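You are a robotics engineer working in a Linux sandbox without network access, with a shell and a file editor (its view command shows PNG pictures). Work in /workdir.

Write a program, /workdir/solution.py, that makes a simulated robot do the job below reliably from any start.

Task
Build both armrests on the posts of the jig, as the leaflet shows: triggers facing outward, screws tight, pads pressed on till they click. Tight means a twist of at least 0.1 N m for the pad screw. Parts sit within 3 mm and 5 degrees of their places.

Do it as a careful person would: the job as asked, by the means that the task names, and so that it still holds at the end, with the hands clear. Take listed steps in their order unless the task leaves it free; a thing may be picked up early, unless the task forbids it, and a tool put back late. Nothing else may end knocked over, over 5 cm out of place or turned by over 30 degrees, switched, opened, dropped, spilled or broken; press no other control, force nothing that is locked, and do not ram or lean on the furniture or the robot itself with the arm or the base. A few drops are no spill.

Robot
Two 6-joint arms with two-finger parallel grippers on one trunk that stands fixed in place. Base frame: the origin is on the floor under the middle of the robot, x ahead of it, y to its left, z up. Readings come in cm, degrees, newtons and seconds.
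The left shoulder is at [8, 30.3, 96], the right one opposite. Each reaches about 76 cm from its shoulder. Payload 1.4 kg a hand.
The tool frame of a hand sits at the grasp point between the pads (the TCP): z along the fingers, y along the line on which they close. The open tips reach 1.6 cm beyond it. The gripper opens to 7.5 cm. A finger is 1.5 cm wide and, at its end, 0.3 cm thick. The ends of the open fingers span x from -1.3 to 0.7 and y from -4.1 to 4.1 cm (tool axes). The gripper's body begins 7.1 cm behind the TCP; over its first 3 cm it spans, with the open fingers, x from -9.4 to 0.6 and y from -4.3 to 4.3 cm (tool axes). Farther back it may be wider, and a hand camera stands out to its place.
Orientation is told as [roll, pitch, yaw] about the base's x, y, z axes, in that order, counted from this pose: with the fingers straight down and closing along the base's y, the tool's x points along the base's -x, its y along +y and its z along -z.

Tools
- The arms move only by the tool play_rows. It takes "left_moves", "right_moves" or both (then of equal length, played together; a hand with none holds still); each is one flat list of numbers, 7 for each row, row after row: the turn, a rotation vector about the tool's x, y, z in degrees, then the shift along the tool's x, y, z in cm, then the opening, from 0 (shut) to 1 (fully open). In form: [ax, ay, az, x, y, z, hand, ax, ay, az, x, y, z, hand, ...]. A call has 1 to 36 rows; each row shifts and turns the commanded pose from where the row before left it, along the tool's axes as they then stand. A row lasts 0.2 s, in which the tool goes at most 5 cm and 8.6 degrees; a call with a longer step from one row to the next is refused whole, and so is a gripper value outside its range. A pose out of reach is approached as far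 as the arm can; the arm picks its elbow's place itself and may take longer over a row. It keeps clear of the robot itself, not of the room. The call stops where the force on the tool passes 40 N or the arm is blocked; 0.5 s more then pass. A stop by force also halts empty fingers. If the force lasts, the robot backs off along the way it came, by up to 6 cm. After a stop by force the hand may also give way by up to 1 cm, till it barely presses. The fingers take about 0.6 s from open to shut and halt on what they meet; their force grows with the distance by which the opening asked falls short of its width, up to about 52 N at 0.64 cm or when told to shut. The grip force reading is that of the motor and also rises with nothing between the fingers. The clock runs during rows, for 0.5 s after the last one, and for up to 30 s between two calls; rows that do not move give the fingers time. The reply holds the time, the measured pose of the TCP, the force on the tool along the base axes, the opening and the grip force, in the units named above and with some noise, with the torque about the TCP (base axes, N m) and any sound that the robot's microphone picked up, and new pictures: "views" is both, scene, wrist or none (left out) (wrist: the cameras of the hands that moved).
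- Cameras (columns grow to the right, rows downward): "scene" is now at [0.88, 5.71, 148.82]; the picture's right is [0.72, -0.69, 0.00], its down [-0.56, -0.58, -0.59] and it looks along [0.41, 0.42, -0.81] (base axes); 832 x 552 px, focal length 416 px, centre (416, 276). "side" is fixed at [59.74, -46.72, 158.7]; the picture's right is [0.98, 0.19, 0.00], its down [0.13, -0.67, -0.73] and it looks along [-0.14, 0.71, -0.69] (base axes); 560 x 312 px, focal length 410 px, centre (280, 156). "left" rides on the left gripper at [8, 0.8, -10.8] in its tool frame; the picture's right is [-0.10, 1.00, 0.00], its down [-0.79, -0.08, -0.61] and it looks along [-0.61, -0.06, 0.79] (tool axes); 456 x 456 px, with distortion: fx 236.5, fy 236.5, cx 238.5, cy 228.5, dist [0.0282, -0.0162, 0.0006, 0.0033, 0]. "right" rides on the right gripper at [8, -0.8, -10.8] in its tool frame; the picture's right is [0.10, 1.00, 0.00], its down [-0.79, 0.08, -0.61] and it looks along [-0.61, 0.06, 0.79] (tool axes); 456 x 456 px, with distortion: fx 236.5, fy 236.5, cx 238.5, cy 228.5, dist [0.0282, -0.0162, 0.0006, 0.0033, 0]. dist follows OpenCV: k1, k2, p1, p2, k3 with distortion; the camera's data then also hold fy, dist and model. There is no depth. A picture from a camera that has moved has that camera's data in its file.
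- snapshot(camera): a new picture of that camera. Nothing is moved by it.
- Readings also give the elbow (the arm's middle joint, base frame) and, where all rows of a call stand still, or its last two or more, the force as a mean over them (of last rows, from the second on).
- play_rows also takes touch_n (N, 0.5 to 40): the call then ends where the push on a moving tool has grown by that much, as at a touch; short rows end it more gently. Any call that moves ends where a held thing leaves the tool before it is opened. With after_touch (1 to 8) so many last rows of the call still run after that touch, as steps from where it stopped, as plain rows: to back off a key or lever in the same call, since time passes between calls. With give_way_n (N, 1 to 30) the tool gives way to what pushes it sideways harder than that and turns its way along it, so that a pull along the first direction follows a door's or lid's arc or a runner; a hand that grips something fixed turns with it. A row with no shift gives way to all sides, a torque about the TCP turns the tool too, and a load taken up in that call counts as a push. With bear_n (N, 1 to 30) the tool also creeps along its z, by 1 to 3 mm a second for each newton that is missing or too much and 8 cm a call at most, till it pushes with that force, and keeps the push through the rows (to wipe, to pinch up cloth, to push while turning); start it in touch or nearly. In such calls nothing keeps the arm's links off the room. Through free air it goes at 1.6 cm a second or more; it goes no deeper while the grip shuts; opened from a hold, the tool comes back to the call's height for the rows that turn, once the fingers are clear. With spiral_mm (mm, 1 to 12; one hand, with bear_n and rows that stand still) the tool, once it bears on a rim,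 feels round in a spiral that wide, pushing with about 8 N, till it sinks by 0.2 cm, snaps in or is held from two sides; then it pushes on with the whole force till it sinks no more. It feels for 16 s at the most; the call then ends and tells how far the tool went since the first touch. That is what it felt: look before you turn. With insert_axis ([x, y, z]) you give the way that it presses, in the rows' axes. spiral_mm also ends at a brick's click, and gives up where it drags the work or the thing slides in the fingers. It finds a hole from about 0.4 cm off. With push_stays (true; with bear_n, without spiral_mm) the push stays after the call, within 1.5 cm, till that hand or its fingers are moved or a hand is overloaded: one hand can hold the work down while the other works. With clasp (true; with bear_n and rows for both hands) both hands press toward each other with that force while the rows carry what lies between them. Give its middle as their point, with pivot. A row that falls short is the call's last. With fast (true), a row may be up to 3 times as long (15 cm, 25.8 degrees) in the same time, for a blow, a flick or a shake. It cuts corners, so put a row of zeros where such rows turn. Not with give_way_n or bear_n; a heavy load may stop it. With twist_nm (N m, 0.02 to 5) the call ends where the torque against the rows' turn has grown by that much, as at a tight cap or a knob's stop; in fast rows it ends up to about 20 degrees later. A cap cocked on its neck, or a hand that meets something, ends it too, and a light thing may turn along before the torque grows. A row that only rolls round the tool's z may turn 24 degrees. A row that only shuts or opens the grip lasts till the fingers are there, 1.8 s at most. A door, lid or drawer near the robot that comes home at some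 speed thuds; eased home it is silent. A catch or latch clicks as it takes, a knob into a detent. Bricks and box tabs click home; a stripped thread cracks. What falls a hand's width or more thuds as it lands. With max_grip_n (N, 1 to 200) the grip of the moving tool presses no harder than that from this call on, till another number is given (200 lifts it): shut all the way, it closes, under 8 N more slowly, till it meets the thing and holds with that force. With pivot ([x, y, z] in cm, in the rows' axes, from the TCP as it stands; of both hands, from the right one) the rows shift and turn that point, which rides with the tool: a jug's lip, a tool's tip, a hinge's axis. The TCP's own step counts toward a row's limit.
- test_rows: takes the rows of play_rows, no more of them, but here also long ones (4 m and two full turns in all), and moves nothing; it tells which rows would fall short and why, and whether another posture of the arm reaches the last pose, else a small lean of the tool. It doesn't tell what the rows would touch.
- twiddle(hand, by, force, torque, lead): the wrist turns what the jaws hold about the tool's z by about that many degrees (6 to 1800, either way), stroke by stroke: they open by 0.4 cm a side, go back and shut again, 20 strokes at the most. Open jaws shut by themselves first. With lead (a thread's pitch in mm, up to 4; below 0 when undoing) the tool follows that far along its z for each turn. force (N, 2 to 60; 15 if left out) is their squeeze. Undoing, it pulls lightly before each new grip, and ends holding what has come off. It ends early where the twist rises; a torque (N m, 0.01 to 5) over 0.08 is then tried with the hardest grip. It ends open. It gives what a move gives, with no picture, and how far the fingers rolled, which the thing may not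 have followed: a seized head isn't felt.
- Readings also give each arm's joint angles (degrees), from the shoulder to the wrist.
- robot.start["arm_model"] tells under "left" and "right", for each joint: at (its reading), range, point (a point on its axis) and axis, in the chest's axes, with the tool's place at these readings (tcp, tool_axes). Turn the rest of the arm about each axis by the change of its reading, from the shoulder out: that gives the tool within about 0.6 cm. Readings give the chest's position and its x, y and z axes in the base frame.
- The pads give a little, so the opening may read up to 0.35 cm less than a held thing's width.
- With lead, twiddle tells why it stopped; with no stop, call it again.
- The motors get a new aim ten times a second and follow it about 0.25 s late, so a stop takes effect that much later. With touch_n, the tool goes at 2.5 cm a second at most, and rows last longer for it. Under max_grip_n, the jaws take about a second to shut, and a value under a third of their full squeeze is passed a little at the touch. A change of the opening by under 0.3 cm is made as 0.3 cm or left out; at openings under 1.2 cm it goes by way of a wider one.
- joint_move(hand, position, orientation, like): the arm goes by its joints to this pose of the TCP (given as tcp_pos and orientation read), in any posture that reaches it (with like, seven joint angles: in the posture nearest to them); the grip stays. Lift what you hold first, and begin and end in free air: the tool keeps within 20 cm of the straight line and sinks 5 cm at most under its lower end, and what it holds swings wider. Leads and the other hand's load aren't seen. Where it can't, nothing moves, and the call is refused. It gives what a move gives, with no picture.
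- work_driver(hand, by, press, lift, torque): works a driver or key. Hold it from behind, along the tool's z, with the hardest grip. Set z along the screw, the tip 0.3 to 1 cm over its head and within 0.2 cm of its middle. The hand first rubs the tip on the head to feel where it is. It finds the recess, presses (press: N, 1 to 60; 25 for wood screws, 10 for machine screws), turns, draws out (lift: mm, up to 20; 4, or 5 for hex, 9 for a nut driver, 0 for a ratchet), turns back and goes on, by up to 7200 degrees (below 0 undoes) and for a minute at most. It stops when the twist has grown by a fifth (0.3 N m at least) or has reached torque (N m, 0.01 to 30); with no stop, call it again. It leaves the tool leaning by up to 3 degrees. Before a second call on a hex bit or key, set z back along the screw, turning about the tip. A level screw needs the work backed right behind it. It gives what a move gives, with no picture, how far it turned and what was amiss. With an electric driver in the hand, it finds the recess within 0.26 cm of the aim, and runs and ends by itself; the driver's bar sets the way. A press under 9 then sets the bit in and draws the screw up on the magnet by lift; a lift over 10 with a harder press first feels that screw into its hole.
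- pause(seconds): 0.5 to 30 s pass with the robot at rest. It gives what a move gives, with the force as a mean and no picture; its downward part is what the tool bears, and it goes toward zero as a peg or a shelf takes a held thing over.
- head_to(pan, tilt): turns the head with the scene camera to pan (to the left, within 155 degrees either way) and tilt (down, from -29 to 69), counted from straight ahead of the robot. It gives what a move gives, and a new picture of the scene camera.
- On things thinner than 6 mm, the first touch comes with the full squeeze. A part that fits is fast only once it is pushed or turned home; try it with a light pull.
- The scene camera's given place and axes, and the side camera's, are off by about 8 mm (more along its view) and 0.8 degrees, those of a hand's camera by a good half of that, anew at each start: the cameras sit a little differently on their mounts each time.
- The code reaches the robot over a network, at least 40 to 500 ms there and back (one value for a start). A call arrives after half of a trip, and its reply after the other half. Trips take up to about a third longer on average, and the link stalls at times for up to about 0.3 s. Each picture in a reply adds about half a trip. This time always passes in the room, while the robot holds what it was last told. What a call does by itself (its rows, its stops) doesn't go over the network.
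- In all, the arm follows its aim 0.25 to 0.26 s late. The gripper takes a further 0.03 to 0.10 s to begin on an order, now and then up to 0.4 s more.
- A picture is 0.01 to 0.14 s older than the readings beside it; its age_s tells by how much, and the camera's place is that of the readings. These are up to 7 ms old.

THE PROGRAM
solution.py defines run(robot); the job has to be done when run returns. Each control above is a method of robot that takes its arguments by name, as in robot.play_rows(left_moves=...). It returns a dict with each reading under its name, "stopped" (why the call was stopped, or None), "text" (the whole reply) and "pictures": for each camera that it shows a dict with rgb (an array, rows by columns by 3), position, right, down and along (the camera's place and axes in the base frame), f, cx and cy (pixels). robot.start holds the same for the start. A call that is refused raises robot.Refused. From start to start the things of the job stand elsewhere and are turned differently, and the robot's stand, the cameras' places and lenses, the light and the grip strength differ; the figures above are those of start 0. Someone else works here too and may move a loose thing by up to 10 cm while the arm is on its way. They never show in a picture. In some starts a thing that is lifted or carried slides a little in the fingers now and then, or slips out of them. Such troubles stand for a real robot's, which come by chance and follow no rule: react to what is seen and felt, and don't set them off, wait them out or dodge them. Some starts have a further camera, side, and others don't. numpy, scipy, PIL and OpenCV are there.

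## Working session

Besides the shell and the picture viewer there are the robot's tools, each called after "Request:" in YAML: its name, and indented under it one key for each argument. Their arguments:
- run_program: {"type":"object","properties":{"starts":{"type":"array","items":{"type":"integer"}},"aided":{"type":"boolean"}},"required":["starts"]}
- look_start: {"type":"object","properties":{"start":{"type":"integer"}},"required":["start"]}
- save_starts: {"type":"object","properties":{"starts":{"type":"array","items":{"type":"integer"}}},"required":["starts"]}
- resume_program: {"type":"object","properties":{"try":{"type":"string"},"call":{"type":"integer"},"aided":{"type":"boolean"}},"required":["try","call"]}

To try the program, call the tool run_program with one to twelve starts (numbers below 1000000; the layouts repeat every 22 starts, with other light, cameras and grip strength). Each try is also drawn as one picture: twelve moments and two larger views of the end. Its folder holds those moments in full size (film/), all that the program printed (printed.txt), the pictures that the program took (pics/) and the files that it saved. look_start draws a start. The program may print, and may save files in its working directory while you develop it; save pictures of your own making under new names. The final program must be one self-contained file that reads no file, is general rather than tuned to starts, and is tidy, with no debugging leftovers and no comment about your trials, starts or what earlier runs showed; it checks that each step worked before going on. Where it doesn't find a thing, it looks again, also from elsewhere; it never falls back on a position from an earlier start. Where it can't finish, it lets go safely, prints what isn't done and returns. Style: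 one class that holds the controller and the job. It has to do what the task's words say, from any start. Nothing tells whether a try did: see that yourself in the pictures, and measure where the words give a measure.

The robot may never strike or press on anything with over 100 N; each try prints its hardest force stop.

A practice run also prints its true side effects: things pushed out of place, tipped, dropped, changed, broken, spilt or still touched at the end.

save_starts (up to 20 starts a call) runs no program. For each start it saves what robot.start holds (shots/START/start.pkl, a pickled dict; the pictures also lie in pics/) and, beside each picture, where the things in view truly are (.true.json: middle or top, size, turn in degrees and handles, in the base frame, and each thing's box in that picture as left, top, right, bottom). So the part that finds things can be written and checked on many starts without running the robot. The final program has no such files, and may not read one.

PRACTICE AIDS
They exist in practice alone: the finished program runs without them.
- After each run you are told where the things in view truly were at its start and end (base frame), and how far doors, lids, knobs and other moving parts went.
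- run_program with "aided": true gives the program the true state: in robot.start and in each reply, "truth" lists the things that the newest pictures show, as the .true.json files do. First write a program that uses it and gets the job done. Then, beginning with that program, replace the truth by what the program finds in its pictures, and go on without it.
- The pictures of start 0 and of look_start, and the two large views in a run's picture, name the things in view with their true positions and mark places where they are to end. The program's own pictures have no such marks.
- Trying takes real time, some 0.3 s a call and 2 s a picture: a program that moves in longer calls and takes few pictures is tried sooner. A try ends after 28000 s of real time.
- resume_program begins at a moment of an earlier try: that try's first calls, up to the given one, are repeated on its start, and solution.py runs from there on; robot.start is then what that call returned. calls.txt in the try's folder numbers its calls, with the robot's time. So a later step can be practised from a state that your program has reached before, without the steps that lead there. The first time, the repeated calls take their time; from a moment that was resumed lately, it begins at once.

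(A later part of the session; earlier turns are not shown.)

```bash
cd /workdir; cat src/d_look.py
```

```text
    # ------------------------------------------------------------ looking

    def robot_bodies(self):
        """Both arms as they stand now; returns the hands by name, and all parts that can hide something."""
        hands, parts = {}, []
        for arm in self.arms.values():
            poses = link_poses(arm, self.joints(arm))
            hand = hands[arm.name] = body('palm', poses[3], sigma=HAND_DOUBT)
            parts += [hand, body('camera', np.eye(4), hand)] + finger_bodies(hand, arm.width)
            parts += [body(kind, pose) for kind, pose in zip(('upper arm', 'forearm', 'wrist'), poses)]
        return hands, parts

    def views(self, *arms):
        """What the cameras of these hands see now."""
        hands, parts = self.robot_bodies()
        found = []
        for arm in arms:
            picture = self.reply['pictures'].get(arm.name) or self.call('snapshot', camera=arm.name)['pictures'][arm.name]
            hand = hands[arm.name]
            view = make_view(picture, body('block', arm.mount, hand), [p for p in parts if p.kind != 'camera' or p.parent is not hand])
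            view.hand, view.hands, view.arm = hand, hands, arm
            found.append(view)
        return found

    def head_view(self, pan, tilt):
        picture = self.call('head_to', pan=float(pan), tilt=float(tilt))['pictures']['scene']
        return make_view(picture, body('block', picture_pose(picture)), self.robot_bodies()[1])

    def viewpoints(self, arm, target, near, far, gap=2.0, clear=True, count=3000):
        """Joint angles from which the hand's camera looks at a point, and the ways from the point to the camera."""
        random = self.random.uniform
        outward = np.degrees(np.arctan2(target[1] - 30 * arm.side, target[0] - 6))
        tools = (rot(Z, outward + random(-50, 50, count)) @ rot(Y, random(-85, 30, count)) @ rot(X, random(-45, 45, count))
                 @ FINGERS_DOWN @ rot(Z, random(-110, 110, count)))
        rays = unit(np.c_[random(-0.25, 0.25, count), random(-0.5, -0.3, count), np.ones(count)]) * random(near, far, (count, 1))
        cameras = tools @ arm.mount
        tools[:, :3, 3] = target - cameras[:, :3, 3] - (cameras[:, :3, :3] @ rays[..., None])[..., 0]
        q = inverse(arm, tools)
        q = q[(joint_room(q) > 2) & (q[:, 2] > 34) & (altitude(tools) > self.headroom())]
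        eyes = (forward(arm, q) @ arm.mount)[:, :3, 3]
        if clear:
            hands, parts = self.robot_bodies()
            partner = [(part, 0.2) for part in parts if hands[self.other(arm).name] in lineage(part)]
            free = ~hidden(eyes, target, partner + [(thing, -0.05) for thing in self.things if thing.kind not in SHINY])
            q, eyes = q[free], eyes[free]
        q, eyes = q[:450], eyes[:450]
        gaps = [self.clearance(arm, q[k:k + 150], max(arm.width, arm.opening)) for k in range(0, len(q), 150)]
        free = np.concatenate(gaps + [[]]) > gap
        return q[free], eyes[free] - target

    def go_and_look(self, arm, goal):
        self.travel(arm, goal, hold=3, views='wrist')
        return self.views(arm)[0]

    def trust(self, arm, hand):
        """Till its next long move, reckon the arm's pose from where a fit has found its hand."""
        arm.base = world(hand) @ inv(hand.pose) @ arm.base

    def astir(self, arm):
        return abs(self.joints(arm) - PARKED).max() > 8

    def park(self, *arms):
        """Swing arms out of the way; where one hems the other in, that one goes first."""
        arms = list(filter(self.astir, arms))
        if arms and self.apart(arms[0], self.joints(arms[0]), self.joints(self.other(arms[0]))) < 8 and not self.route(arms[0], PARKED, 20):
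            arms = [self.other(arms[0]), arms[0]]
        for arm in arms:
            self.travel(arm, PARKED)

    # ------------------------------------------------------------ the bench

    def find_jig(self, view):
        """The jig in a picture, starting from its red clamp; None if it isn't there."""
        best, least = None, 0.6
        for spots in patches(view, (view.colour[..., 0] > 0.7) & (view.colour[..., 1] > -0.2), 40, TABLE + 2.5):
            centre = spots.mean(0)
            _, spread, axes = np.linalg.svd(spots - centre, full_matrices=False)
            length, width = spread[:2] * np.sqrt(12 / len(spots))
            if 5 < length < 12 and 1.5 < width < 4.5 and norm(centre[:2]) < 95:
                ahead = axes[0] * np.sign(axes[0] @ centre)
                jig = body('jig', flat(*centre[:2], np.degrees(np.arctan2(ahead[1], ahead[0]))), sigma=[2, 2, 2, 3, 3, 6])
                seen, share = fit([(view, jig)], [jig], (10, 8, 6, 4, 3, 2, 2), 6)[0]
                if seen > 150 and share > least:
                    best, least = jig, share
        return best

    def set_up(self):
        """Find the jig and the driver, and note what stands round the working area."""
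        self.things = [zone(np.eye(4), (10, 100, -100, 100, 0, TABLE + 10))]
        self.park(*self.arms.values())
        pan, tilt = self.robot.start['head pan, tilt']
        for turn in (0, 25, -25, 50, -50):
            view = self.head_view(pan + turn, tilt)
            jig = self.find_jig(view)
            if jig:
                break
        else:
            raise Trouble('the jig was not found')
        eye, seen = world(view.camera)[:3, 3], world(jig)
        centre = eye + (seen[:3, 3] - eye) * (TABLE - eye[2]) / (seen[2, 3] - eye[2])
        self.jig = body('jig', flat(*centre[:2], yaw_of(seen)))
        self.things += [self.jig, zone(self.jig.pose, *SURROUNDINGS)]
        self.find_driver()
        self.calibrate()
        del self.things[0]
        grid = np.array(list(itertools.product(*(np.arange(*span, 2.0) for span in WORKING_AREA.T), [0.4])))
        cells = apply(self.jig.pose, grid)
        self.cells = cells[(np.hypot(cells[:, 0] - 6, abs(cells[:, 1]) - 30) < 76) & (cells[:, 0] > 17)]
        self.posts = [Record(side=side, parts={}, plan={}, driven={}, tight=set()) for side in (1, -1)]
        for post, kind in itertools.product(self.posts, ('column', 'plate')):
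            seat = self.seats(kind, post)[0]
            post.plan[kind] = body(kind, seat.host.pose @ seat.offset)

    def overview(self):
        """The head camera's view of the working area, set true by the jig."""
        self.park(*self.arms.values())
        x, y = self.jig.pose[:2, 3]
        view = self.head_view(np.degrees(np.arctan2(y, x)) + self.random.uniform(-6, 6), 55)
        view.camera.sigma = 0.8
        fit([(view, self.jig)], self.things, (8, 6, 4, 3, 2, 2), 8)
        accept(view.camera)
        view.camera.sigma = None
        return view

    def find_driver(self):
        for _ in range(3):
            view = self.overview()
            for spots in patches(view, (view.colour[..., 1] > 0.55) & (view.colour[..., 0] < 0), 150, TABLE + 17.5):
                if norm(spots.mean(0) - self.jig.pose[:3, 3]) < 45:
                    foot = body('block', flat(*spots.mean(0)[:2], yaw_of(self.jig.pose)), sigma=[2, 2, 0.05, 0.1, 0.1, 2])
                    pair = [body('driver', DRIVER_STOWED, foot), body('holder', np.eye(4), foot)]
                    if fit([(view, item) for item in pair], pair, (8, 6, 4, 3, 2, 2), 5)[:, 1].min() > 0.6:
                        self.driver, self.holder = (body(item.kind, world(item)) for item in pair)
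                        self.things += [self.driver, self.holder]
                        return
        raise Trouble('the electric driver was not found')

    # ------------------------------------------------------------ calibration

    def calibrate(self):
        """Learn where the arms and their cameras truly are, from pictures of the jig and of the fingers."""
        records, guess = [], np.zeros(len(CALIBRATION_DOUBT))
        for arm in self.arms.values():
            self.park(self.other(arm))
            options, rays = self.viewpoints(arm, apply(self.jig.pose, [-3, 0, 3]), 22, 40, 3)
            rays, novelty, taken, fingers = unit(rays), 0, 0, []
            for opening in (7.5, 6, 4.5, 3.2) * 4:
                k = np.argmax((novelty if taken else rays[:, 2]) - 0.0015 * norm(options - self.joints(arm)))
                change = np.minimum(norm(rays - rays[k]), 0.6) + 0.003 * np.minimum(norm(options - options[k]), 100)
                novelty = np.minimum(novelty, change) if taken else change
                arm.opening = opening
                view = self.go_and_look(arm, inverse(arm, forward(Record(side=arm.side, base=arm.base), options[k])))
                if len(fingers) < 4:
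                    fingers.append((view, arm.width))
                    self.place_camera(arm, fingers)
                jig = self.sight_jig(view)
                if jig:
                    records.append(Record(arm=arm, read=arm.read, slack=arm.slack / arm.backlash.clip(1e-6), seen=inv(world(view.camera)) @ world(jig),
                                          weight=np.linalg.cholesky(np.linalg.inv(jig.covariance + np.diag(VIEW_NOISE) ** 2)).T))
                    guess = self.solve_calibration(records, guess)
                    taken += 1
                else:
                    rays[k, 2] = -9
                if taken == 10:
                    break
            if taken < 5:
                raise Trouble('the %s camera could not be calibrated' % arm.name)

    def place_camera(self, arm, pictures):
        """Find where a hand's camera sits from pictures of its fingers, given as (view, opening)."""
        results = []
        for x, y in sorted(itertools.product((0, -0.6, 0.6), repeat=2), key=norm):
            camera = body('block', arm.given_mount @ shift(x, y), sigma=[0.4, 0.4, 0.7, 0.3, 0.3, 0.3])
            views = [Record(**{**vars(view), 'camera': camera, 'robot_parts': finger_bodies(None, width)}) for view, width in pictures]
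            share = fit([(view, finger) for view in views for finger in view.robot_parts[:2]], [], (6, 4, 3, 2, 2), 6)[:, 1].mean()
            results.append((share, world(camera)))
            if share > 0.9:
                break
        arm.given_mount = max(results, key=first)[1]
        self.note('camera', len(results), max(results, key=first)[0], arm.given_mount[:3, 3])

    def sight_jig(self, view):
        """The jig as a hand's camera sees it, though the camera's pose be some degrees off; None if it can't be made out."""
        clamp, nudge = apply(self.jig.pose, [0, 0, 2.3]), np.zeros(3)
        red = patches(view, (view.colour[..., 0] > 0.7) & (view.colour[..., 1] > -0.2), 150, clamp[2])
        red = [spots for spots in red if norm(spots.mean(0) - clamp) < 7]
        if red:
            nudge = np.vstack(red).mean(0) - clamp
        for offset, turn, slide in ((0, 0, 8), (1, 0, 10), (1, 4, 10), (1, -4, 10), (1, 0, 20), (1, 8, 14), (1, -8, 14)):
            jig = body('jig', shift(*offset * nudge) @ self.jig.pose @ rot(Z, turn), sigma=[2, 2, 2, 4, 4, 4])
            seen, share = fit([(view, jig)], [jig], (10, 8, 6, 4, 3, 2, 2), slide)[0]
            if seen > 150 and share > 0.72:
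                return jig
        return None

    def solve_calibration(self, records, guess):
        """Fit joint offsets, shoulders and camera mounts so that all sightings put the jig in one place."""
        def models(x):
            away = self.jig.pose @ inv(self.jig.pose @ flat(*x[:3], 0))
            for arm, p in zip(self.arms.values(), x[3:].reshape(2, -1)):
                yield arm, Record(side=arm.side, offset=p[:6], base=away @ arm.nominal.base @ from_step(SHOULDER_SAG + p[6:12]),
                                  mount=arm.given_mount @ from_step(p[12:18]), backlash=BACKLASH + [p[18], 0, 0, 0, 0, 0])

        def misses(x):
            found = [x / CALIBRATION_DOUBT]
            for arm, model in models(x):
                own = [(r.read + model.offset + r.slack * model.backlash, r.seen, r.weight) for r in records if r.arm is arm]
                if own:
                    q, seen, weights = map(np.array, zip(*own))
                    found.append((weights @ to_step(inv(self.jig.pose) @ forward(model, q) @ model.mount @ seen)[..., None]).ravel())
            return np.concatenate(found)

        best = least_squares(misses, guess, loss='soft_l1', f_scale=2, x_scale=CALIBRATION_DOUBT, max_nfev=15).x
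        for arm, model in models(best):
            vars(arm).update(vars(model), usual_base=model.base, backlash=abs(model.backlash))
        return best

    # ------------------------------------------------------------ loose parts

    def loose(self, kind):
        return [thing for thing in self.things if thing.kind == kind and thing.loose]

    def forget(self, thing):
        self.things = [other for other in self.things if other is not thing]
        if thing.sure:
            self.last_seen, self.counted = thing.pose[:3, 3], False

    def take_stock(self, view, centre, reach):
        """Bring the list of loose parts up to date with what a view shows round a place; notes which of them it shows for sure."""
        view.hand.sigma, view.shown = None, []
        eye = world(view.camera)[:3, 3]
        earlier = [thing for thing in self.things if thing.loose and norm(thing.pose[:2, 3] - centre[:2]) < reach]
        known = [thing for thing in self.things if thing not in earlier]
        for kind in LOOKS:
            for score, pose in detect(view, kind, known, centre, reach, 4 + 4 * (kind in SHINY), 9):
                distance = norm(pose[:3, 3] - eye)
                place = apply(inv(self.jig.pose), pose[:3, 3])
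                on_trunk = pose[0, 3] < 17.5 and abs(pose[1, 3]) < 45
                if on_trunk or (place[:2] < WORKING_AREA[0]).any() or (place[:2] > WORKING_AREA[1]).any():
                    continue
                plain = bool(kind not in SHINY or distance < 32)
                sure, good = plain and score > (0.5 if kind in ('plate', 'pad', 'trigger') else 0), score > (0.25 if plain or kind == 'spring' else 0.15)
                if good and plain:
                    pose, share = recognise(view, kind, pose, known)
                    good = share > 0.55 and score + share > 1.12
                if good:
                    twin = min((t for t in earlier if t.kind == kind), key=lambda t: norm(t.pose[:2, 3] - pose[:2, 3]), default=None)
                    if twin is None or norm(twin.pose[:2, 3] - pose[:2, 3]) > (1.8 if kind in SHINY else 4):
                        twin = body(kind, pose)
                        twin.loose, twin.distance = True, np.inf
                        self.things.append(twin)
                    else:
                        earlier.remove(twin)
                    if distance < max(twin.distance, PARTS[kind].distance + 6):
                        twin.pose, twin.distance, twin.score = pose, distance, score
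                    twin.sure |= sure
                    known.append(twin)
                    view.shown += [twin] * sure
        for thing in earlier:
            middle = apply(thing.pose, [PARTS[thing.kind].middle])
            if in_view(view, middle, known)[0] and norm(middle[0] - eye) < (max(thing.distance + 10, 32) if thing.kind in SHINY else 150):
                if not thing.sure or likeness(view.colour[silhouettes(view, [thing], 0) > 0], thing.kind).mean() < 0.2:
                    self.forget(thing)
        view.hand.sigma = HAND_DOUBT
        self.note('stock', centre[:2], [(t.kind[:3], *t.pose[:2, 3].round().astype(int).tolist(), round(t.score, 2)) for t in known if t.loose and (t in view.shown or reach > 20)])

    def survey(self):
        """Take stock of the whole working area with the head camera."""
        view = self.overview()
        view.hand = Record()
        self.take_stock(view, apply(self.jig.pose, [-5, 0, 0]), 60)
        self.unseen = np.where(in_view(view, self.cells, self.things), 0.1, 1.0) + (norm((self.cells - self.last_seen)[:, :2]) < 13)

    def examine(self, place, distance):
        """Look down on a place from close by, and take stock there; returns the view, if there is a way to one."""
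        self.unseen[norm(self.cells - place) < 10] *= 0.5
        distance = max(distance, self.headroom() + 14)
        for extra in (0, 7, 15):
            options = []
            for arm in self.arms.values():
                if not arm.held:
                    q, rays = self.viewpoints(arm, place, distance - 3 + extra, distance + 3 + extra)
                    merits = np.minimum(unit(rays)[:, 2], 0.93) + 0.1 * np.sign(place[1]) * arm.side - 0.0007 * norm(q - self.joints(arm))
                    options += [(merit + self.random.uniform(0, 0.05), arm, goal) for merit, goal in zip(merits, q)]
            if options and (max(options, key=first)[0] > 0.5 or extra == 15):
                _, arm, goal = max(options, key=first)
                self.park(self.other(arm))
                arm.opening = FULL_OPENING
                view = self.go_and_look(arm, goal)
                self.take_stock(view, place, 13)
                near = (norm(self.cells - place) < 12) & (norm(self.cells - world(view.camera)[:3, 3]) < 31)
                self.unseen[near & in_view(view, self.cells, self.things)] *= 0.05
                return view
        return None

    def look_at(self, thing):
        """See a loose thing anew from close by; returns the view and the thing, which is None if it is not there."""
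        place = top_of(thing)
        for _ in range(1 + (thing.sure or thing.score > 0.4)):
            view = self.examine(place, PARTS[thing.kind].distance)
            seen = [other for other in view.shown if other.kind == thing.kind] if view else []
            if seen:
                break
        if thing not in seen:
            self.forget(thing)
        return view, min(seen, key=lambda other: norm(other.pose[:3, 3] - place), default=None)

    def locate(self, kind, count, sweep=True):
        """Look about till so many loose parts of a kind are known for sure; returns whether they are."""
        while sum(thing.sure for thing in self.loose(kind)) < count:
            guesses = [thing for thing in self.loose(kind) if not thing.sure]
            free = box_gap(np.c_[self.cells, np.zeros(len(self.cells))][:, None], *self.obstacles()) > 0.2
            hopes = (norm(self.cells[:, None] - self.cells) < 9) @ (self.unseen * free)
            if guesses:
                self.look_at(max(guesses, key=lambda thing: thing.score))
            elif sweep and hopes.max() > 1.2:
                self.examine(self.cells[(hopes * free).argmax()], 20)
            else:
                return False
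        return True
```

```bash
cd /workdir; sed -n 1,250p src/f_job.py
```

```text
    # ------------------------------------------------------------ handling parts

    def find(self, kind):
        """A loose part of this kind, and the close view in which it has just been seen."""
        for _ in range(6):
            if not any(thing.sure for thing in self.loose(kind)):
                self.survey()
                self.locate(kind, 1)
            known = [thing for thing in self.loose(kind) if thing.sure]
            if not known:
                break
            view, thing = self.look_at(min(known, key=lambda thing: thing.tries))
            if thing:
                return view, thing
        raise Trouble('no %s was found' % kind)

    def pick(self, arm, thing, grasp):
        kind = thing.kind
        self.park(self.other(arm))
        above = inverse(arm, shift(z=3.5) @ thing.pose @ grasp.approach)
        arm.opening = next((opening for opening in (7.5, 6, 4.5, 3) if opening > grasp.opening
                            and self.clearance(arm, above, opening) > 1), grasp.opening)
        view = self.go_and_look(arm, above)
        others = [t for t in self.things if t is not thing]
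        options = []
        for pose in [thing.pose] + [pose for _, pose in detect(view, kind, others, thing.pose[:3, 3], 1.5, int(kind in SHINY), 9)]:
            part = resting(kind, shift(*(pose - thing.pose)[:2, 3]) @ thing.pose, 0.5, 3)
            view.hand.step = np.zeros(6)
            seen, share = fit([(view, part)], others + [part], (4, 3, 2, 2), 5)[0]
            options.append((share if seen > 5 else 0.5, world(part), view.hand.step))
        share, pose, view.hand.step = max(options, key=first)
        self.note('pre-grasp', np.array([o[0] for o in options]), pose[:3,3]-thing.pose[:3,3], view.hand.step, pictures=[(view, [body(kind, pose)])])
        if share < 0.5:
            self.forget(thing)
            raise Trouble('the %s is no longer where it was' % kind)
        thing.pose = pose
        self.trust(arm, view.hand)
        goal = thing.pose @ grasp.approach
        self.jaws(arm, grasp.opening)
        self.line(arm, shift(z=0.6) @ goal)
        self.settle(arm, goal, FINGERTIPS, -0.12, 0.12, 0.08)
        miss = to_step(inv(self.tool(arm)) @ goal)
        self.jaws(arm, 0, PARTS[kind].squeeze)
        arm.held, arm.grip, arm.grip_width = thing, from_step(miss * [1, 0, 1, 0, 1, 0]) @ inv(grasp.pose), grasp.width
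        arm.first_grip = arm.grip
        self.note('gripped', miss, arm.width, self.reply[arm.name + '_grasp_force'])
        self.line(arm, shift(z=3.5) @ goal, learn=0)
        if grasp.twists:
            arm.grip_width = max(arm.width, 0.7 if kind == 'screw' else grasp.width - 0.25)
        self.check_grip(arm)

    def check_grip(self, arm):
        if arm.width < 0.25:
            self.lose(arm)
        if abs(arm.width - arm.grip_width + 0.1) > 0.4:
            raise Trouble('the %s is not in the fingers as it should be' % arm.held.kind)

    def release(self, arm, way):
        """Open the fingers a little and draw the hand back."""
        arm.held = None
        self.jaws(arm, arm.width + 0.9)
        self.line(arm, shift(*way) @ self.tool(arm), learn=0, hold=2)

    def put_down(self, arm, pose):
        goal = pose @ inv(arm.grip)
        goal = shift(z=max(0, TABLE + 0.06 - apply(goal, FINGER[:, :3])[:, 2].min())) @ goal
        self.travel(arm, shift(z=3) @ goal)
        self.line(arm, shift(z=0.4) @ goal)
        self.settle(arm, goal, FINGERTIPS, 0.1, 0.5, 0.2)
        height = apply(self.tool(arm), FINGERTIPS)[2] - apply(goal, FINGERTIPS)[2]
        self.probe(arm, FINGERTIPS, height + 0.1, height - 0.2)
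        arm.held.pose, arm.held.distance = pose, np.inf
        self.release(arm, [0, 0, 3.5])

    def set_aside(self, arm):
        """Put what the hand holds back on the table, with the hand turned as it was at the pick."""
        stages = self.staging_poses(arm.held)
        spheres = box_beads(BOXES[arm.held.kind])
        now, then = (place_beads(stages[0] @ inv(arm.first_grip) @ grip, spheres)[:, 2].min() for grip in (arm.grip, arm.first_grip))
        stages, arm.grip = shift(z=max(then - now, 0)) @ stages, arm.first_grip
        self.put_down(arm, stages[self.best_pose(arm, shift(z=0.3) @ stages, 3.2)])

    def tip_out(self, arm, end, away):
        """Tilt the held plate over a free spot, clear of a place, so that what lies in it slides off one end."""
        stages = self.staging_poses(arm.held)
        stages = stages[norm(stages[:, :2, 3] - away[:2]) > 10]
        options, boxes = [], self.obstacles([arm.held])
        for side, low in itertools.product((1, -1), repeat=2):
            corner = shift(2 * side, 7 * low)
            tilts = np.array([shift(z=0.7) @ shift(x=2 * side) @ rot(X, -low * angle) @ rot(Y, side * min(angle, 18)) @ inv(corner)
                              for angle in range(0, 61, 10)])
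            poses = stages[:, None] @ tilts
            costs = self.put_costs(arm, arm.held, poses.reshape(-1, 4, 4), [grasp(inv(arm.grip), arm.width)], 1).reshape(len(stages), -1)
            room = box_gap(np.c_[apply(stages, [0, 3 * low, 0.5]), np.zeros(len(stages))][:, None], *boxes)
            for path, cost in zip(poses, costs.max(1) + (low != end) + 0.2 * np.maximum(9 - room, 0) + self.random.uniform(0, 0.6, len(stages))):
                options.append((cost, path @ inv(arm.grip)))
        for cost, path in sorted(options, key=first)[:40]:
            if np.isfinite(cost) and self.clearance(arm, inverse(arm, path), partner=False).min() > 0.4:
                self.travel(arm, shift(z=2.5) @ path[0])
                self.drive(arm, inverse(arm, path).repeat(2, 0), learn=0)
                self.play(arm, [arm.aim + (-1) ** k * np.array([0, 0, 0, 1.5, 1.5, 4]) for k in range(8)] + [arm.aim], hold=3)
                self.note('tipped', cost, arm.held.pose[:3, 3])
                self.line(arm, shift(z=1) @ path[-1], learn=0)
                return
        raise Trouble('there is no room to tip the plate out')

    def post_observer(self, arm, seat):
        """Bring the other hand's camera to where it best adds to what this hand's camera tells of the held part."""
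        observer, part, marks = self.other(arm), arm.held, np.array(PARTS[arm.held.kind].marks)
        observer.opening = FULL_OPENING
        hands, parts = self.robot_bodies()
        parts = [piece for piece in parts if hands[arm.name] in lineage(piece)]

        def telling(viewer, q):
            camera = body('block', forward(viewer, q) @ viewer.mount)
            blockers = [piece for piece in parts if piece.kind != 'camera' or viewer is observer]
            return information(Record(**{**vars(viewer.lens), 'camera': camera, 'robot_parts': blockers}), part, self.things)

        def doubt(q):
            covariance = np.linalg.inv(own + telling(observer, q))
            levers = np.vstack([np.c_[np.eye(3), np.radians(np.cross(np.eye(3), mark)).T] for mark in marks])
            return np.diag(levers @ covariance @ levers.T) @ np.tile([1, 1, 0.3], len(marks))

        own = telling(arm, self.joints(arm)) + np.diag(np.array([0.3, 0.3, 0.3, 4, 4, 4]) ** -2.0)
        for near, far in ((13, 22), (20, 34)):
            options, rays = self.viewpoints(observer, apply(world(part), marks.mean(0)), near, far, clear=False)
            steep = unit(rays)[:, 2]
            good = (steep > 0.2) & (norm(options - self.joints(observer)) > 25)
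            for height in (seat.part.stand, seat.part.entry + 3.5):
                good &= self.apart(observer, options, inverse(arm, self.over(arm, seat, height))) > 1.5
            merits = [doubt(q) * (1 + 6 * max(seat.part.steep - rise, 0)) for q, rise in zip(options[good][:70], steep[good])]
            for goal in options[good][np.argsort(merits)[:25 * (len(merits) > 3)].astype(int)]:
                if self.route(observer, goal, 0):
                    self.travel(observer, goal)
                    return

    def measure(self, arm, host):
        """Find from both hands' cameras how the held part sits in the fingers, and where the hand is against the host."""
        views = self.views(arm, self.other(arm))
        hand = views[0].hand
        grip, doubt, pivot = arm.grip, GRIP_DOUBT, shift(*FINGERTIPS)
        if arm.held.kind in SHINY:
            # Coils and threads are hard to make out, so each look starts afresh from how they were at the pick.
            grip = arm.first_grip
            doubt, pivot = AXIAL_GRIP_DOUBT, pivot @ rot(Y, np.degrees(np.arctan2(grip[0, 2], grip[2, 2])))
        held = loosened(arm.held.kind, grip, doubt, pivot, hand)
        fixed = [thing for thing in self.things if not thing.loose and thing.kind in ('jig', 'column', 'trigger', 'plate', 'holder')]
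        bodies = [thing if thing is self.jig else loosened(thing.kind, thing.usual, SEAT_DOUBT, thing.usual @ shift(*PARTS[thing.kind].middle))
                  for thing in fixed]
        fingers = [part for part in views[1].robot_parts if part.kind == 'finger' and part.parent is hand]
        others = bodies + [held] + [thing for thing in self.things if thing not in fixed + [arm.held]]
        fit([(views[1], item) for item in bodies], others, (4, 3), 4)
        carried = [(view, held) for view in views] + [(views[1], finger) for finger in fingers]
        search(carried + [(views[0], item) for item in bodies], others, [hand, held.parent])
        results = fit(carried + [(view, item) for view in views for item in bodies], others, (3, 3, 2, 2))
        self.note('measured', results[:4], held.parent.step, hand.step, views[1].hand.step, bodies[fixed.index(host)].parent and bodies[fixed.index(host)].parent.step,
                  pictures=[(view, bodies + [held] + fingers) for view in views])
        for thing, item in zip(fixed, bodies):
            thing.pose = world(item)
        arm.grip = inv(world(hand)) @ world(held)
        for view in views:
            self.trust(view.arm, view.hand)
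        arm.held.pose = world(held)

    def miss(self, arm, seat):
        """Where the leading point of the held part is, counted from its place."""
        mark = PARTS[arm.held.kind].marks[0]
        return apply(inv(seat.host.pose) @ self.tool(arm) @ arm.grip, mark) - apply(seat.offset, mark)

    def over(self, arm, seat, height, aside=(0, 0)):
        """The tool pose that holds the part over its seat."""
        return seat.host.pose @ shift(*aside, height) @ seat.offset @ inv(arm.grip)

    def tip(self, arm):
        return apply(arm.grip, PARTS[arm.held.kind].marks[0])

    def hover(self, arm, seat, height, aside=(0, 0), highest=0.7, lowest=0.12, looks=4):
        """Bring the held part, by eye, to where a dip of the shoulder lands it at this height over its seat."""
        part = seat.part
        for _ in range(looks):
            self.settle(arm, self.over(arm, seat, height, aside), self.tip(arm), lowest, highest, part.aim, 4, part.turn)
            self.measure(arm, seat.host)
            self.note('hover', self.miss(arm, seat), to_step(inv(seat.host.pose @ seat.offset) @ arm.held.pose)[3:])
            if self.settle(arm, self.over(arm, seat, height, aside), self.tip(arm), lowest - 0.07, highest + 0.2, 1.25 * part.aim, 0, 1.5 * part.turn):
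                return

    def approach(self, arm, seat):
        """Carry the held part to just over its seat, with the other hand's camera looking on."""
        self.travel(arm, self.over(arm, seat, seat.part.entry + 1.5))
        self.check_grip(arm)
        self.post_observer(arm, seat)
        self.measure(arm, seat.host)
        self.line(arm, self.over(arm, seat, seat.part.entry + 0.7))

    def feel_about(self, arm, seat):
        """Places round a seat's middle to try in turn; every few tries the onlooking camera moves to a new spot."""
        for count, aside in enumerate(SEARCH):
            if count % 3 == 2:
                self.post_observer(arm, seat)
                self.measure(arm, seat.host)
            yield aside

    def upper_hole(self, seat):
        """How far the plate's hole lies beside a screw's seat in the column."""
        spots = apply(inv(seat.host.pose) @ seat.post.parts['plate'].pose, PARTS['plate'].marks)
        return min(spots[:, :2] - seat.offset[:2, 3], key=norm)

    def enter(self, arm, seat, release=None):
        """Feel the held part into the mouth of its seat, and on to the height at which it is to be let go, if one is given."""
        part, screw = seat.part, arm.held.kind == 'screw'
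        self.approach(arm, seat)
        for aside in self.feel_about(arm, seat):
            # As the wrist yields, a screw's tip skids the way that the fingers point.
            aim = aside + 0.6 * self.upper_hole(seat) - 0.11 * (inv(seat.host.pose) @ self.tool(arm))[:2, 2] if screw else aside
            self.hover(arm, seat, part.mouth, aim, 0.7 + part.entry - part.mouth, 0.12 + part.entry - part.mouth)
            height = self.miss(arm, seat)[2]
            self.probe(arm, self.tip(arm), height - part.mouth + 0.33, height - part.entry - 0.1)
            self.note('probed', self.miss(arm, seat), np.array(aim, float))
            if self.sink(arm, seat, release):
                return
            for radius in part.rubs:
                self.measure(arm, seat.host)
                centre = aside + self.upper_hole(seat) if screw and self.miss(arm, seat)[2] > part.entry - 0.12 else aside
                before = self.miss(arm, seat)
                self.scrub(arm, self.tip(arm), apply(self.over(arm, seat, 0, centre), self.tip(arm)), radius)
                self.note('rubbed', before, np.array(centre, float), self.miss(arm, seat))
                if self.sink(arm, seat, release):
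                    return
            self.hoist(arm, self.tip(arm), part.entry + 0.45 - self.miss(arm, seat)[2])
        raise Trouble('the %s does not go in' % arm.held.kind)

    def sink(self, arm, seat, release):
        """Whether the held part is in the mouth of its seat and goes on to the height of its release."""
        height = self.miss(arm, seat)[2]
        if height > seat.part.mouth - 0.16:
            return False
        if release and height > release + 0.1:
            self.probe(arm, self.tip(arm), height - release, 0)
        return not release or self.miss(arm, seat)[2] < min(release + 0.25, seat.part.mouth - 0.22)

    def seat_pad(self, arm, seat):
        """Hook the pad's pocket over one corner of the plate, draw it against the plate's end and side, and level it."""
        def askew(side, end, roll, pitch, across, along, height=0):
            return (seat.host.pose @ seat.offset @ shift(-1.9 * side, 7 * end, 1.1 + height) @ rot(Y, side * roll) @ rot(X, -end * pitch)
                    @ shift(side * (1.9 + across), end * (along - 7)) @ inv(arm.grip))

        self.approach(arm, seat)
        corners = sorted(itertools.product((1, -1), repeat=2), key=lambda signs: -joint_room(inverse(arm, askew(*signs, 6, 2.5, 0, 0, 0.9))))
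        for side, end in corners:
```

```bash
cd /workdir; sed -n 251,500p src/f_job.py; cat src/g_main.py
```

```text
            point, axes = self.tip(arm), (seat.host.pose @ seat.offset)[:3, :3] * [side, end, 1]
            self.line(arm, askew(side, end, 6, 2.5, 0.3, 0.3, 0.9))
            self.settle(arm, askew(side, end, 6, 2.5, 0.3, 0.3), point, 0.6, 1.1, 0.08, 4, 0.6)
            for pose, force in (((6, 2.5, 0.3, 0.3), [0, 0, -3]), ((6, 2.5, 0.3, 0), [0, -3, -2.5]), ((6, 0, 0.3, 0), [0, -2.5, -3]),
                                ((6, 0, 0, 0), [-4, 0, -3]), ((0, 0, 0, 0, -0.5), [-3, 0, -5]), ((0, 0, 0, 0, -0.9), [0, 0, -6])):
                self.lean(arm, askew(side, end, *pose), point, axes @ force)
            self.lean(arm, self.tool(arm), point, [0, 0, -1], 2)
            self.measure(arm, seat.host)
            self.note('pad', self.misfit(arm.held, seat))
            if self.misfit(arm.held, seat)[1] < 0.55:
                return
            self.line(arm, self.over(arm, seat, seat.part.entry + 0.8), learn=0)
            self.check_grip(arm)
            self.measure(arm, seat.host)
        raise Trouble('the pad does not go onto its plate')

    def press_home(self, pad):
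        """Press on the middle of a pad with shut fingers, harder each time, till it clicks."""
        top, options = apply(pad.pose, [0, 0, PAD_HEIGHT]), []
        tools = np.array([pinch(*top, heading, tilt) for heading in range(-80, 81, 10) for tilt in range(0, 61, 4)])
        for arm in self.arms.values():
            for tool, cost in zip(tools, self.grasp_costs(arm, pad, tools, 0, 2.5)):
                if np.isfinite(cost):
                    q = inverse(arm, tool)
                    way = apply(tool, FINGER_ENDS) - link_poses(arm, q)[2][:3, 3]
                    force = np.r_[way[:2] / max(-way[2], norm(way[:2]) / 0.4), -1]
                    options.append((cost + 30 * abs(self.lead(arm, q, (FINGER_ENDS, force))).max(), arm, tool, force))
        if not options:
            raise Trouble('no hand reaches the top of the pad')
        cost, arm, tool, force = min(options, key=first)
        self.note('press', cost, arm.name, inverse(arm, tool), force)
        self.park(self.other(arm))
        self.travel(arm, shift(z=2.5) @ tool)
        self.jaws(arm, 0, 20)
        self.line(arm, shift(z=-0.2) @ tool, learn=0)
        for newtons in (18, 22, 26, 30, 34, 38):
            self.bear(arm, inverse(arm, tool), FINGER_ENDS, 5)
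            self.lean(arm, tool, FINGER_ENDS, newtons * force, 4, 2)
            self.note('  pressed', newtons, apply(self.tool(arm), FINGER_ENDS) - apply(tool, FINGER_ENDS), self.reply[arm.name + '_wrist_force'])
            self.lean(arm, tool, FINGER_ENDS, [0, 0, -3], 3, 0)
            if self.heard('snap'):
                break
        self.line(arm, shift(z=2.5) @ tool, learn=0)
        if not self.heard('snap'):
            raise Trouble('the pad did not click')

    def heard(self, word):
        return any(word in sound for sound in self.sounds)

    def insert(self, arm, seat, grasp):
        """Put the held part into its seat and let go of it; if it does not rest there as it should, take it again."""
        thing, self.sounds = arm.held, []
        for attempt in range(3):
            if attempt:
                thing.pose = flat(*thing.pose[:2, 3], yaw_of(thing.pose), max(thing.pose[2, 3], (seat.host.pose @ seat.offset)[2, 3] + grasp.release))
                self.pick(arm, thing, grasp)
            if thing.kind == 'pad':
                self.seat_pad(arm, seat)
            else:
                self.enter(arm, seat, grasp.release)
            if thing.kind == 'column':
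                self.slide_down(arm, seat)
            elif thing.kind == 'plate':
                self.hover(arm, seat, 0.35, highest=0.13, lowest=-0.13, looks=6)
            self.note('down', self.miss(arm, seat))
            self.release(arm, [0, 0, 3.5])
            if self.seated(arm, thing, seat):
                found = to_step(inv(seat.host.pose @ seat.offset) @ thing.pose) * [1, 1, 0, 0, 0, 1] * (thing.kind in ('trigger', 'plate'))
                thing.pose = thing.usual = seat.host.pose @ seat.offset @ from_step(found) @ shift(z=seat.part.stand)
                thing.loose, seat.post.parts[seat.name] = False, thing
                return
        self.forget(thing)
        raise Trouble('the %s does not stay in its seat' % thing.kind)

    def seated(self, arm, thing, seat):
        """Whether a part is seen to rest in its seat; in doubt, the hand's camera looks again from elsewhere."""
        part = seat.part
        for look in range(3):
            thing.pose = seat.host.pose @ shift(z=part.stand) @ seat.offset
            if look:
                options, rays = self.viewpoints(arm, top_of(thing), part.distance - 4, part.distance + 6)
                if len(options):
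                    self.travel(arm, options[np.argmax(unit(rays)[:, 2] + self.random.uniform(0, 0.4, len(options)))], hold=3)
            share = self.inspect(thing, arm)
            beside, over = self.misfit(thing, seat)
            self.note('INSERTED', thing.kind, share, self.misfit(thing, seat))
            if share > 0.45 and beside < part.play and over < part.stand + 0.4:
                return True
        return False

    def misfit(self, thing, seat):
        """How far the marks of a part lie beside their places at the most, and how far over them."""
        marks = PARTS[thing.kind].marks
        misses = apply(inv(seat.host.pose) @ thing.pose, marks) - apply(seat.offset, marks)
        return np.array([norm(misses[:, :2]).max(), misses[:, 2].max()])

    def inspect(self, thing, arm):
        """Find where a part has come to rest on the jig; returns how much of its outline is seen there."""
        views = self.views(arm, self.other(arm))
        part = loosened(thing.kind, thing.pose, [0.3, 0.3, 0.5, 4, 4, 4], thing.pose @ shift(*PARTS[thing.kind].middle))
        fixed = [t for t in self.things if not t.loose and t.kind in ('jig', 'column', 'trigger', 'plate') and t is not thing]
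        others = [part] + [t for t in self.things if t is not thing]
        results = fit([(view, item) for item in [part] + fixed for view in views], others, (5, 4, 3, 2, 2), 3)[:2]
        self.note('inspected', results, part.parent.step, pictures=[(view, [part]) for view in views])
        thing.pose = world(part)
        return results[:, 0] @ results[:, 1] / max(results[:, 0].sum(), 1)

    def seats(self, kind, post, hole=0):
        """The poses in which a part may go onto a post; hole tells a screw's place along the column's top."""
        height, yaws = SEATS[kind]
        if kind == 'column':
            host, offsets = self.jig, [shift(0, 7 * post.side, height) @ rot(Z, 90 * post.side)]
        else:
            host = {**post.plan, **post.parts}['plate' if kind == 'pad' else 'column']
            height -= post.driven.get(hole, 0)
            offsets = [shift(1.35 * (kind == 'trigger'), hole, height) @ rot(Z, yaw) for yaw in yaws]
        return [Record(post=post, name=hole or kind, part=PARTS[kind], host=host, offset=offset) for offset in offsets]

    def open_seats(self, kind):
        """The seats that a part of this kind may take next. Of a post's screws the far one comes first, so no hand passes over one."""
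        seats = []
        for post in self.posts:
            for name in [name for name in (holes(post) if kind == 'screw' else [kind]) if name not in post.parts][:1]:
                seats += self.seats(kind, post, name if kind == 'screw' else 0)
        return seats

    # ------------------------------------------------------------ the driver

    def draw_driver(self, screws):
        """Take the driver from its holder, with the arm and the grasp that reach all screws; each is a list of seats."""
        grasps = GRASPS['driver']

        def costs(arm):
            return self.put_costs(arm, self.driver, [self.driver.pose], grasps, 7.5)[0] + sum(
                self.put_costs(arm, self.driver, [seat.host.pose @ seat.offset for seat in seats], grasps, 2.5).min(0) for seats in screws)

        cost, arm, grasp = min(((cost, arm, grasp.pose) for arm in self.arms.values() for cost, grasp in zip(costs(arm), grasps)), key=first)
        if not np.isfinite(cost):
            raise Trouble('no grasp of the driver reaches all screws')
        self.park(self.other(arm))
        arm.opening = FULL_OPENING
        view = self.go_and_look(arm, self.driver.pose @ grasp @ shift(z=-6))
        foot = body('block', self.holder.pose, sigma=[0.6, 0.6, 0.05, 0.1, 0.1, 2])
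        pair = [body('driver', DRIVER_STOWED, foot), body('holder', np.eye(4), foot)]
        results = fit([(view, item) for item in pair], pair, (6, 4, 3, 2, 2), 10)
        self.note('driver', cost, results, foot.step, view.hand.step, pictures=[(view, pair[::-1])])
        if results[0, 1] < 0.5:
            raise Trouble('the driver is not in its holder')
        self.driver.pose, self.holder.pose = map(world, pair)
        self.holder.usual = self.holder.pose
        self.trust(arm, view.hand)
        goal = self.driver.pose @ grasp
        self.line(arm, goal)
        self.settle(arm, goal, FINGERTIPS, -0.15, 0.15, 0.08)
        self.jaws(arm, 0)
        start, arm.aim = self.tool(arm), arm.read.copy()
        arm.held, arm.grip, arm.grip_width = self.driver, inv(start) @ self.driver.pose, grasps[0].width
        self.note('gripped', to_step(inv(goal) @ start), arm.width)
        self.check_grip(arm)
        for rise in range(1, 9):
            self.line(arm, shift(z=rise) @ start, learn=0)
            self.note('  drawn', rise, to_step(inv(self.holder.pose) @ self.driver.pose), self.reply[arm.name + '_wrist_force'])
            if self.tool(arm)[2, 3] < start[2, 3] + rise - 2.5:
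                raise Trouble('the driver sticks in its holder')
        return arm

    def set_bit(self, arm, seat):
        """Put the bit into a screw's recess."""
        self.approach(arm, seat)
        for aside in self.feel_about(arm, seat):
            self.hover(arm, seat, seat.part.mouth, aside, lowest=0.2)
            height = self.miss(arm, seat)[2]
            self.probe(arm, self.tip(arm), height - seat.part.stand + 0.15, height - seat.part.entry - 0.1)
            self.measure(arm, seat.host)
            miss = self.miss(arm, seat)
            self.note('bit', miss)
            if norm(miss[:2] - aside) < 0.17 and miss[2] < seat.part.mouth - 0.16:
                return
            self.hoist(arm, self.tip(arm), seat.part.entry + 0.5 - miss[2])
        raise Trouble('the bit does not find the screw')

    def run_screw(self, arm, seat):
        """Press the driver on till its clutch clicks; returns whether the screw is tight."""
        start, height = self.tool(arm), self.miss(arm, seat)[2]
        force, most, heights, twists, self.sounds = 11.0, 15.0, [], [], []
        self.bear(arm, inverse(arm, start), self.tip(arm), 6)
        for _ in range(30):
            q = inverse(arm, shift(z=max(self.miss(arm, seat)[2] - height, -1.4)) @ start)
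            while self.bear(arm, q, self.tip(arm), force)['stopped'] and force > 8:
                force = most = force - 0.75
            reply = self.call('pause', seconds=2)
            heights.append(self.miss(arm, seat)[2])
            twists.append(reply[arm.name + '_moment'][2])
            self.note('  run', force, self.miss(arm, seat), twists[-1], reply[arm.name + '_wrist_force'])
            if self.heard('click') or norm(self.miss(arm, seat)[:2]) > 0.8 or len(heights) > 8 and heights[-9] - heights[-1] < 0.04:
                break
            if len(heights) > 1 and heights[-2] - heights[-1] < 0.08:
                force = min(force + 0.75, most)
        twisted = self.heard('click') or np.mean(twists[-3:]) - np.percentile(twists, 10) > 0.22
        self.bear(arm, q, self.tip(arm), 3)
        # The twist that is left in the bit wedges it in the recess.
        centre = apply(self.tool(arm), self.tip(arm))
        unwound = shift(*centre) @ rot(Z, 8) @ shift(*-centre) @ self.tool(arm)
        self.line(arm, unwound, learn=0, push=(self.tip(arm), [0, 0, -3]))
        self.measure(arm, seat.host)
        miss = self.miss(arm, seat)
        self.note('run', twisted, miss, self.reply[arm.name + '_moment'])
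        seated = norm(miss[:2]) < 0.45
        if seated:
            seat.post.driven[seat.name] = np.clip(seat.part.stand - miss[2] + seat.post.driven.get(seat.name, 0), 0, 0.75)
        for turn in (0, 5, -5, 10):
            self.line(arm, shift(z=2.5) @ shift(*centre) @ rot(Z, turn) @ shift(*-centre) @ unwound, learn=0)
            self.note('  out', self.miss(arm, seat))
            if self.miss(arm, seat)[2] > miss[2] + 1.2:
                return twisted and seated and seat.post.driven[seat.name] > 0.42
        raise Trouble('the bit sticks in the screw')

    def slide_down(self, arm, seat):
        """Let the held part slide down its guide till it stops."""
        for _ in range(12):
            height = self.miss(arm, seat)[2]
            self.line(arm, self.over(arm, seat, max(height - 1, -0.2)), step=0.3, learn=0.3 * (height > 1), push=(self.tip(arm), [0, 0, -0.5]))
            self.note('  slid', self.miss(arm, seat), self.reply[arm.name + '_wrist_force'])
            if self.miss(arm, seat)[2] > height - 0.05:
                return

    def stow_driver(self, arm):
        seat = Record(part=PARTS['driver'], host=self.holder, offset=DRIVER_STOWED)
        self.enter(arm, seat)
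        self.slide_down(arm, seat)
        self.note('stowed', self.miss(arm, seat))
        arm.held = None
        self.jaws(arm, FULL_OPENING)
        self.line(arm, self.tool(arm) @ shift(z=-6), learn=0)
        self.driver.pose = self.holder.pose @ DRIVER_STOWED

    # ------------------------------------------------------------ the job

    def lacking(self, kind):
        """How many parts of a kind are still to be mounted."""
        return PARTS[kind].count - sum(part.kind == kind for post in self.posts for part in post.parts.values())

    def take_inventory(self):
        """Find all loose parts; a screw may also lie in a plate."""
        self.survey()
        for kind in ('column', 'pad', 'plate', 'trigger', 'spring'):
            self.locate(kind, self.lacking(kind))
        if not self.locate('screw', self.lacking('screw'), sweep=False):
            riders = 0
            for plate in self.loose('plate'):
                view, plate = self.look_at(plate)
                riders += bool(plate and self.rider(view, plate))
            if not self.locate('screw', self.lacking('screw') - riders):
                self.doubtful = self.loose('plate')
        self.things = [thing for thing in self.things if thing.sure or not thing.loose]
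        self.counted = True

    def rider(self, view, plate):
        """The end of a plate near which a screw lies in it, or 0."""
        if sum(thing.sure for thing in self.loose('screw')) >= self.lacking('screw') or plate.tries > 4:
            return 0
        strength, place = clutter(view, plate, [thing for thing in self.things if thing is not plate])
        self.note('clutter', strength, place, pictures=[(view, [plate])])
        return np.copysign(1, place) if strength > 0.14 or plate in self.doubtful else 0

    def gather(self, step):
        """Bring those parts of later steps into the open that the growing armrests would put out of reach."""
        for thing in [thing for thing in self.things if thing.loose and thing.sure and thing.tries < 3]:
            before = STEPS[:STEPS.index(thing.kind)]
            if step not in before or thing not in self.things or norm(thing.pose[:2, 3] - self.jig.pose[:2, 3]) > 28:
                continue
            present, grasps = self.things, list(twisted_grasps(thing))
            self.things = [other for other in present if not (other.loose and other.kind in before)] + [
                part for post in self.posts for kind, part in post.plan.items() if kind in before]
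            later = self.pick_costs(thing, grasps).min()
            self.things = present
            if later > 1.3 and later > self.pick_costs(thing, grasps).min() + 0.3:
                self.note('GATHER', thing.kind, thing.pose[:2, 3], later)
                self.carry(*self.look_at(thing), False)

    def carry(self, view, thing, direct=True):
        """Take a part that a view has just shown one move nearer to its seat."""
        if thing is None:
            raise Trouble('a part is no longer where it was')
        thing.tries += 1
        end = self.rider(view, thing) if thing.kind == 'plate' and direct else 0
        move = self.choose_move(thing, self.open_seats(thing.kind), direct and not end)
        self.note('MOVE', thing.kind, thing.pose[:2, 3], move.arm.name, move.cost, move.seat and (move.seat.post.side, move.seat.name), bool(move.grasp.twists), inverse(move.arm, thing.pose @ move.grasp.approach), inverse(move.arm, move.target @ move.grasp.pose))
        self.pick(move.arm, thing, move.grasp)
        if move.seat:
            self.insert(move.arm, move.seat, move.grasp)
            return
        if end:
            self.doubtful = [plate for plate in self.doubtful if plate is not thing]
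            self.tip_out(move.arm, end, move.target[:3, 3])
        self.put_down(move.arm, move.target)
        if end:
            self.survey()
            self.locate('screw', self.lacking('screw'), sweep=False)

    def free_hands(self):
        """Draw the hands back from whatever they are near, and put away what they hold."""
        for arm in self.arms.values():
            for _ in range(5):
                if self.clearance(arm, self.joints(arm), partner=False) < 1:
                    higher = inverse(arm, shift(z=2) @ self.tool(arm))
                    self.drive(arm, [higher if joint_room(higher) > 0 else self.joints(arm) - [0, 2, 0, 0, 0, 0]], learn=0)
        for arm in self.arms.values():
            if arm.held and arm.width < 0.25:
                self.lose(arm)
            elif arm.held is self.driver is not None:
                self.stow_driver(arm)
            elif arm.held:
                self.park(self.other(arm))
                self.set_aside(arm)

    def mount(self, kind):
        for post in self.posts:
            for part in post.parts.values():
                part.pose = part.usual
        self.gather(kind)
        self.carry(*self.find(kind))

    def press_pad(self, post):
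        self.press_home(post.parts['pad'])
        post.tight.add('pad')

    def tighten(self):
        """Drive home all screws that are not yet tight."""
        screws = [(post, hole) for post in self.posts for hole in holes(post) if hole not in post.tight]
        arm = self.draw_driver([self.seats('bit', *screw) for screw in screws])
        for post, hole in screws:
            for _ in range(3):
                seats = self.seats('bit', post, hole)
                seat = seats[self.best_pose(arm, [seat.host.pose @ seat.offset for seat in seats], seats[0].part.entry + 1.5)]
                self.set_bit(arm, seat)
                if self.run_screw(arm, seat):
                    post.tight.add(hole)
                    self.note('TIGHT', post.side, hole)
                    break
            else:
                raise Trouble('a screw does not come tight')
        self.stow_driver(arm)

    def to_do(self):
        """What is left of the job, in the leaflet's order: for each step its name and the action that takes it further."""
        if not self.posts:
            return [('find the jig and build the armrests', self.set_up)]
        steps = [('find the parts', self.take_inventory)] * (not self.counted)
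        for kind in STEPS:
            if kind == 'pad':
                steps += [('tighten the screws', self.tighten)] * any(set(holes(post)) - post.tight for post in self.posts)
                steps += [('press a pad home', partial(self.press_pad, post)) for post in self.posts if 'pad' in set(post.parts) - post.tight]
            if self.open_seats(kind):
                steps.append(('mount a %s' % kind, partial(self.mount, kind)))
        return steps + [('take the hands clear', partial(self.park, *self.arms.values()))] * any(map(self.astir, self.arms.values()))

    def progress(self):
        return sum(len(post.parts) + len(post.tight) for post in self.posts)

    def build(self):
        """Work through the steps; after a setback, tidy up, look at the bench anew and go on."""
        best, idle, upset = 0, 0, False
        while self.to_do() and idle < 24 and self.setbacks < 9:
            name, action = self.to_do()[0]
            try:
                if upset and self.posts:
                    self.free_hands()
                upset = False
                action()
            except (Trouble, self.robot.Refused) as trouble:
                print('Setback while trying to %s: %s' % (name, trouble))
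                self.note('TROUBLE', trouble)
                self.setbacks, self.counted, upset = self.setbacks + 1, False, True
            self.checkpoint('%04d' % self.n)
            idle += 1
            if self.progress() > best:
                best, idle, self.setbacks = self.progress(), 0, 0

    def run(self):
        try:
            self.build()
        finally:
            left = [name for name, _ in self.to_do()]
            if left:
                self.let_go()
            print('Not done: %s.' % '; '.join(left) if left else 'Both armrests are built.')

    def let_go(self):
        """Put away what the hands hold and take them clear; failing that, open them where they are."""
        for _ in range(2):
            try:
                self.free_hands()
                self.park(*self.arms.values())
                return
            except (Trouble, self.robot.Refused) as trouble:
                print('Setback while letting go: %s' % trouble)
```

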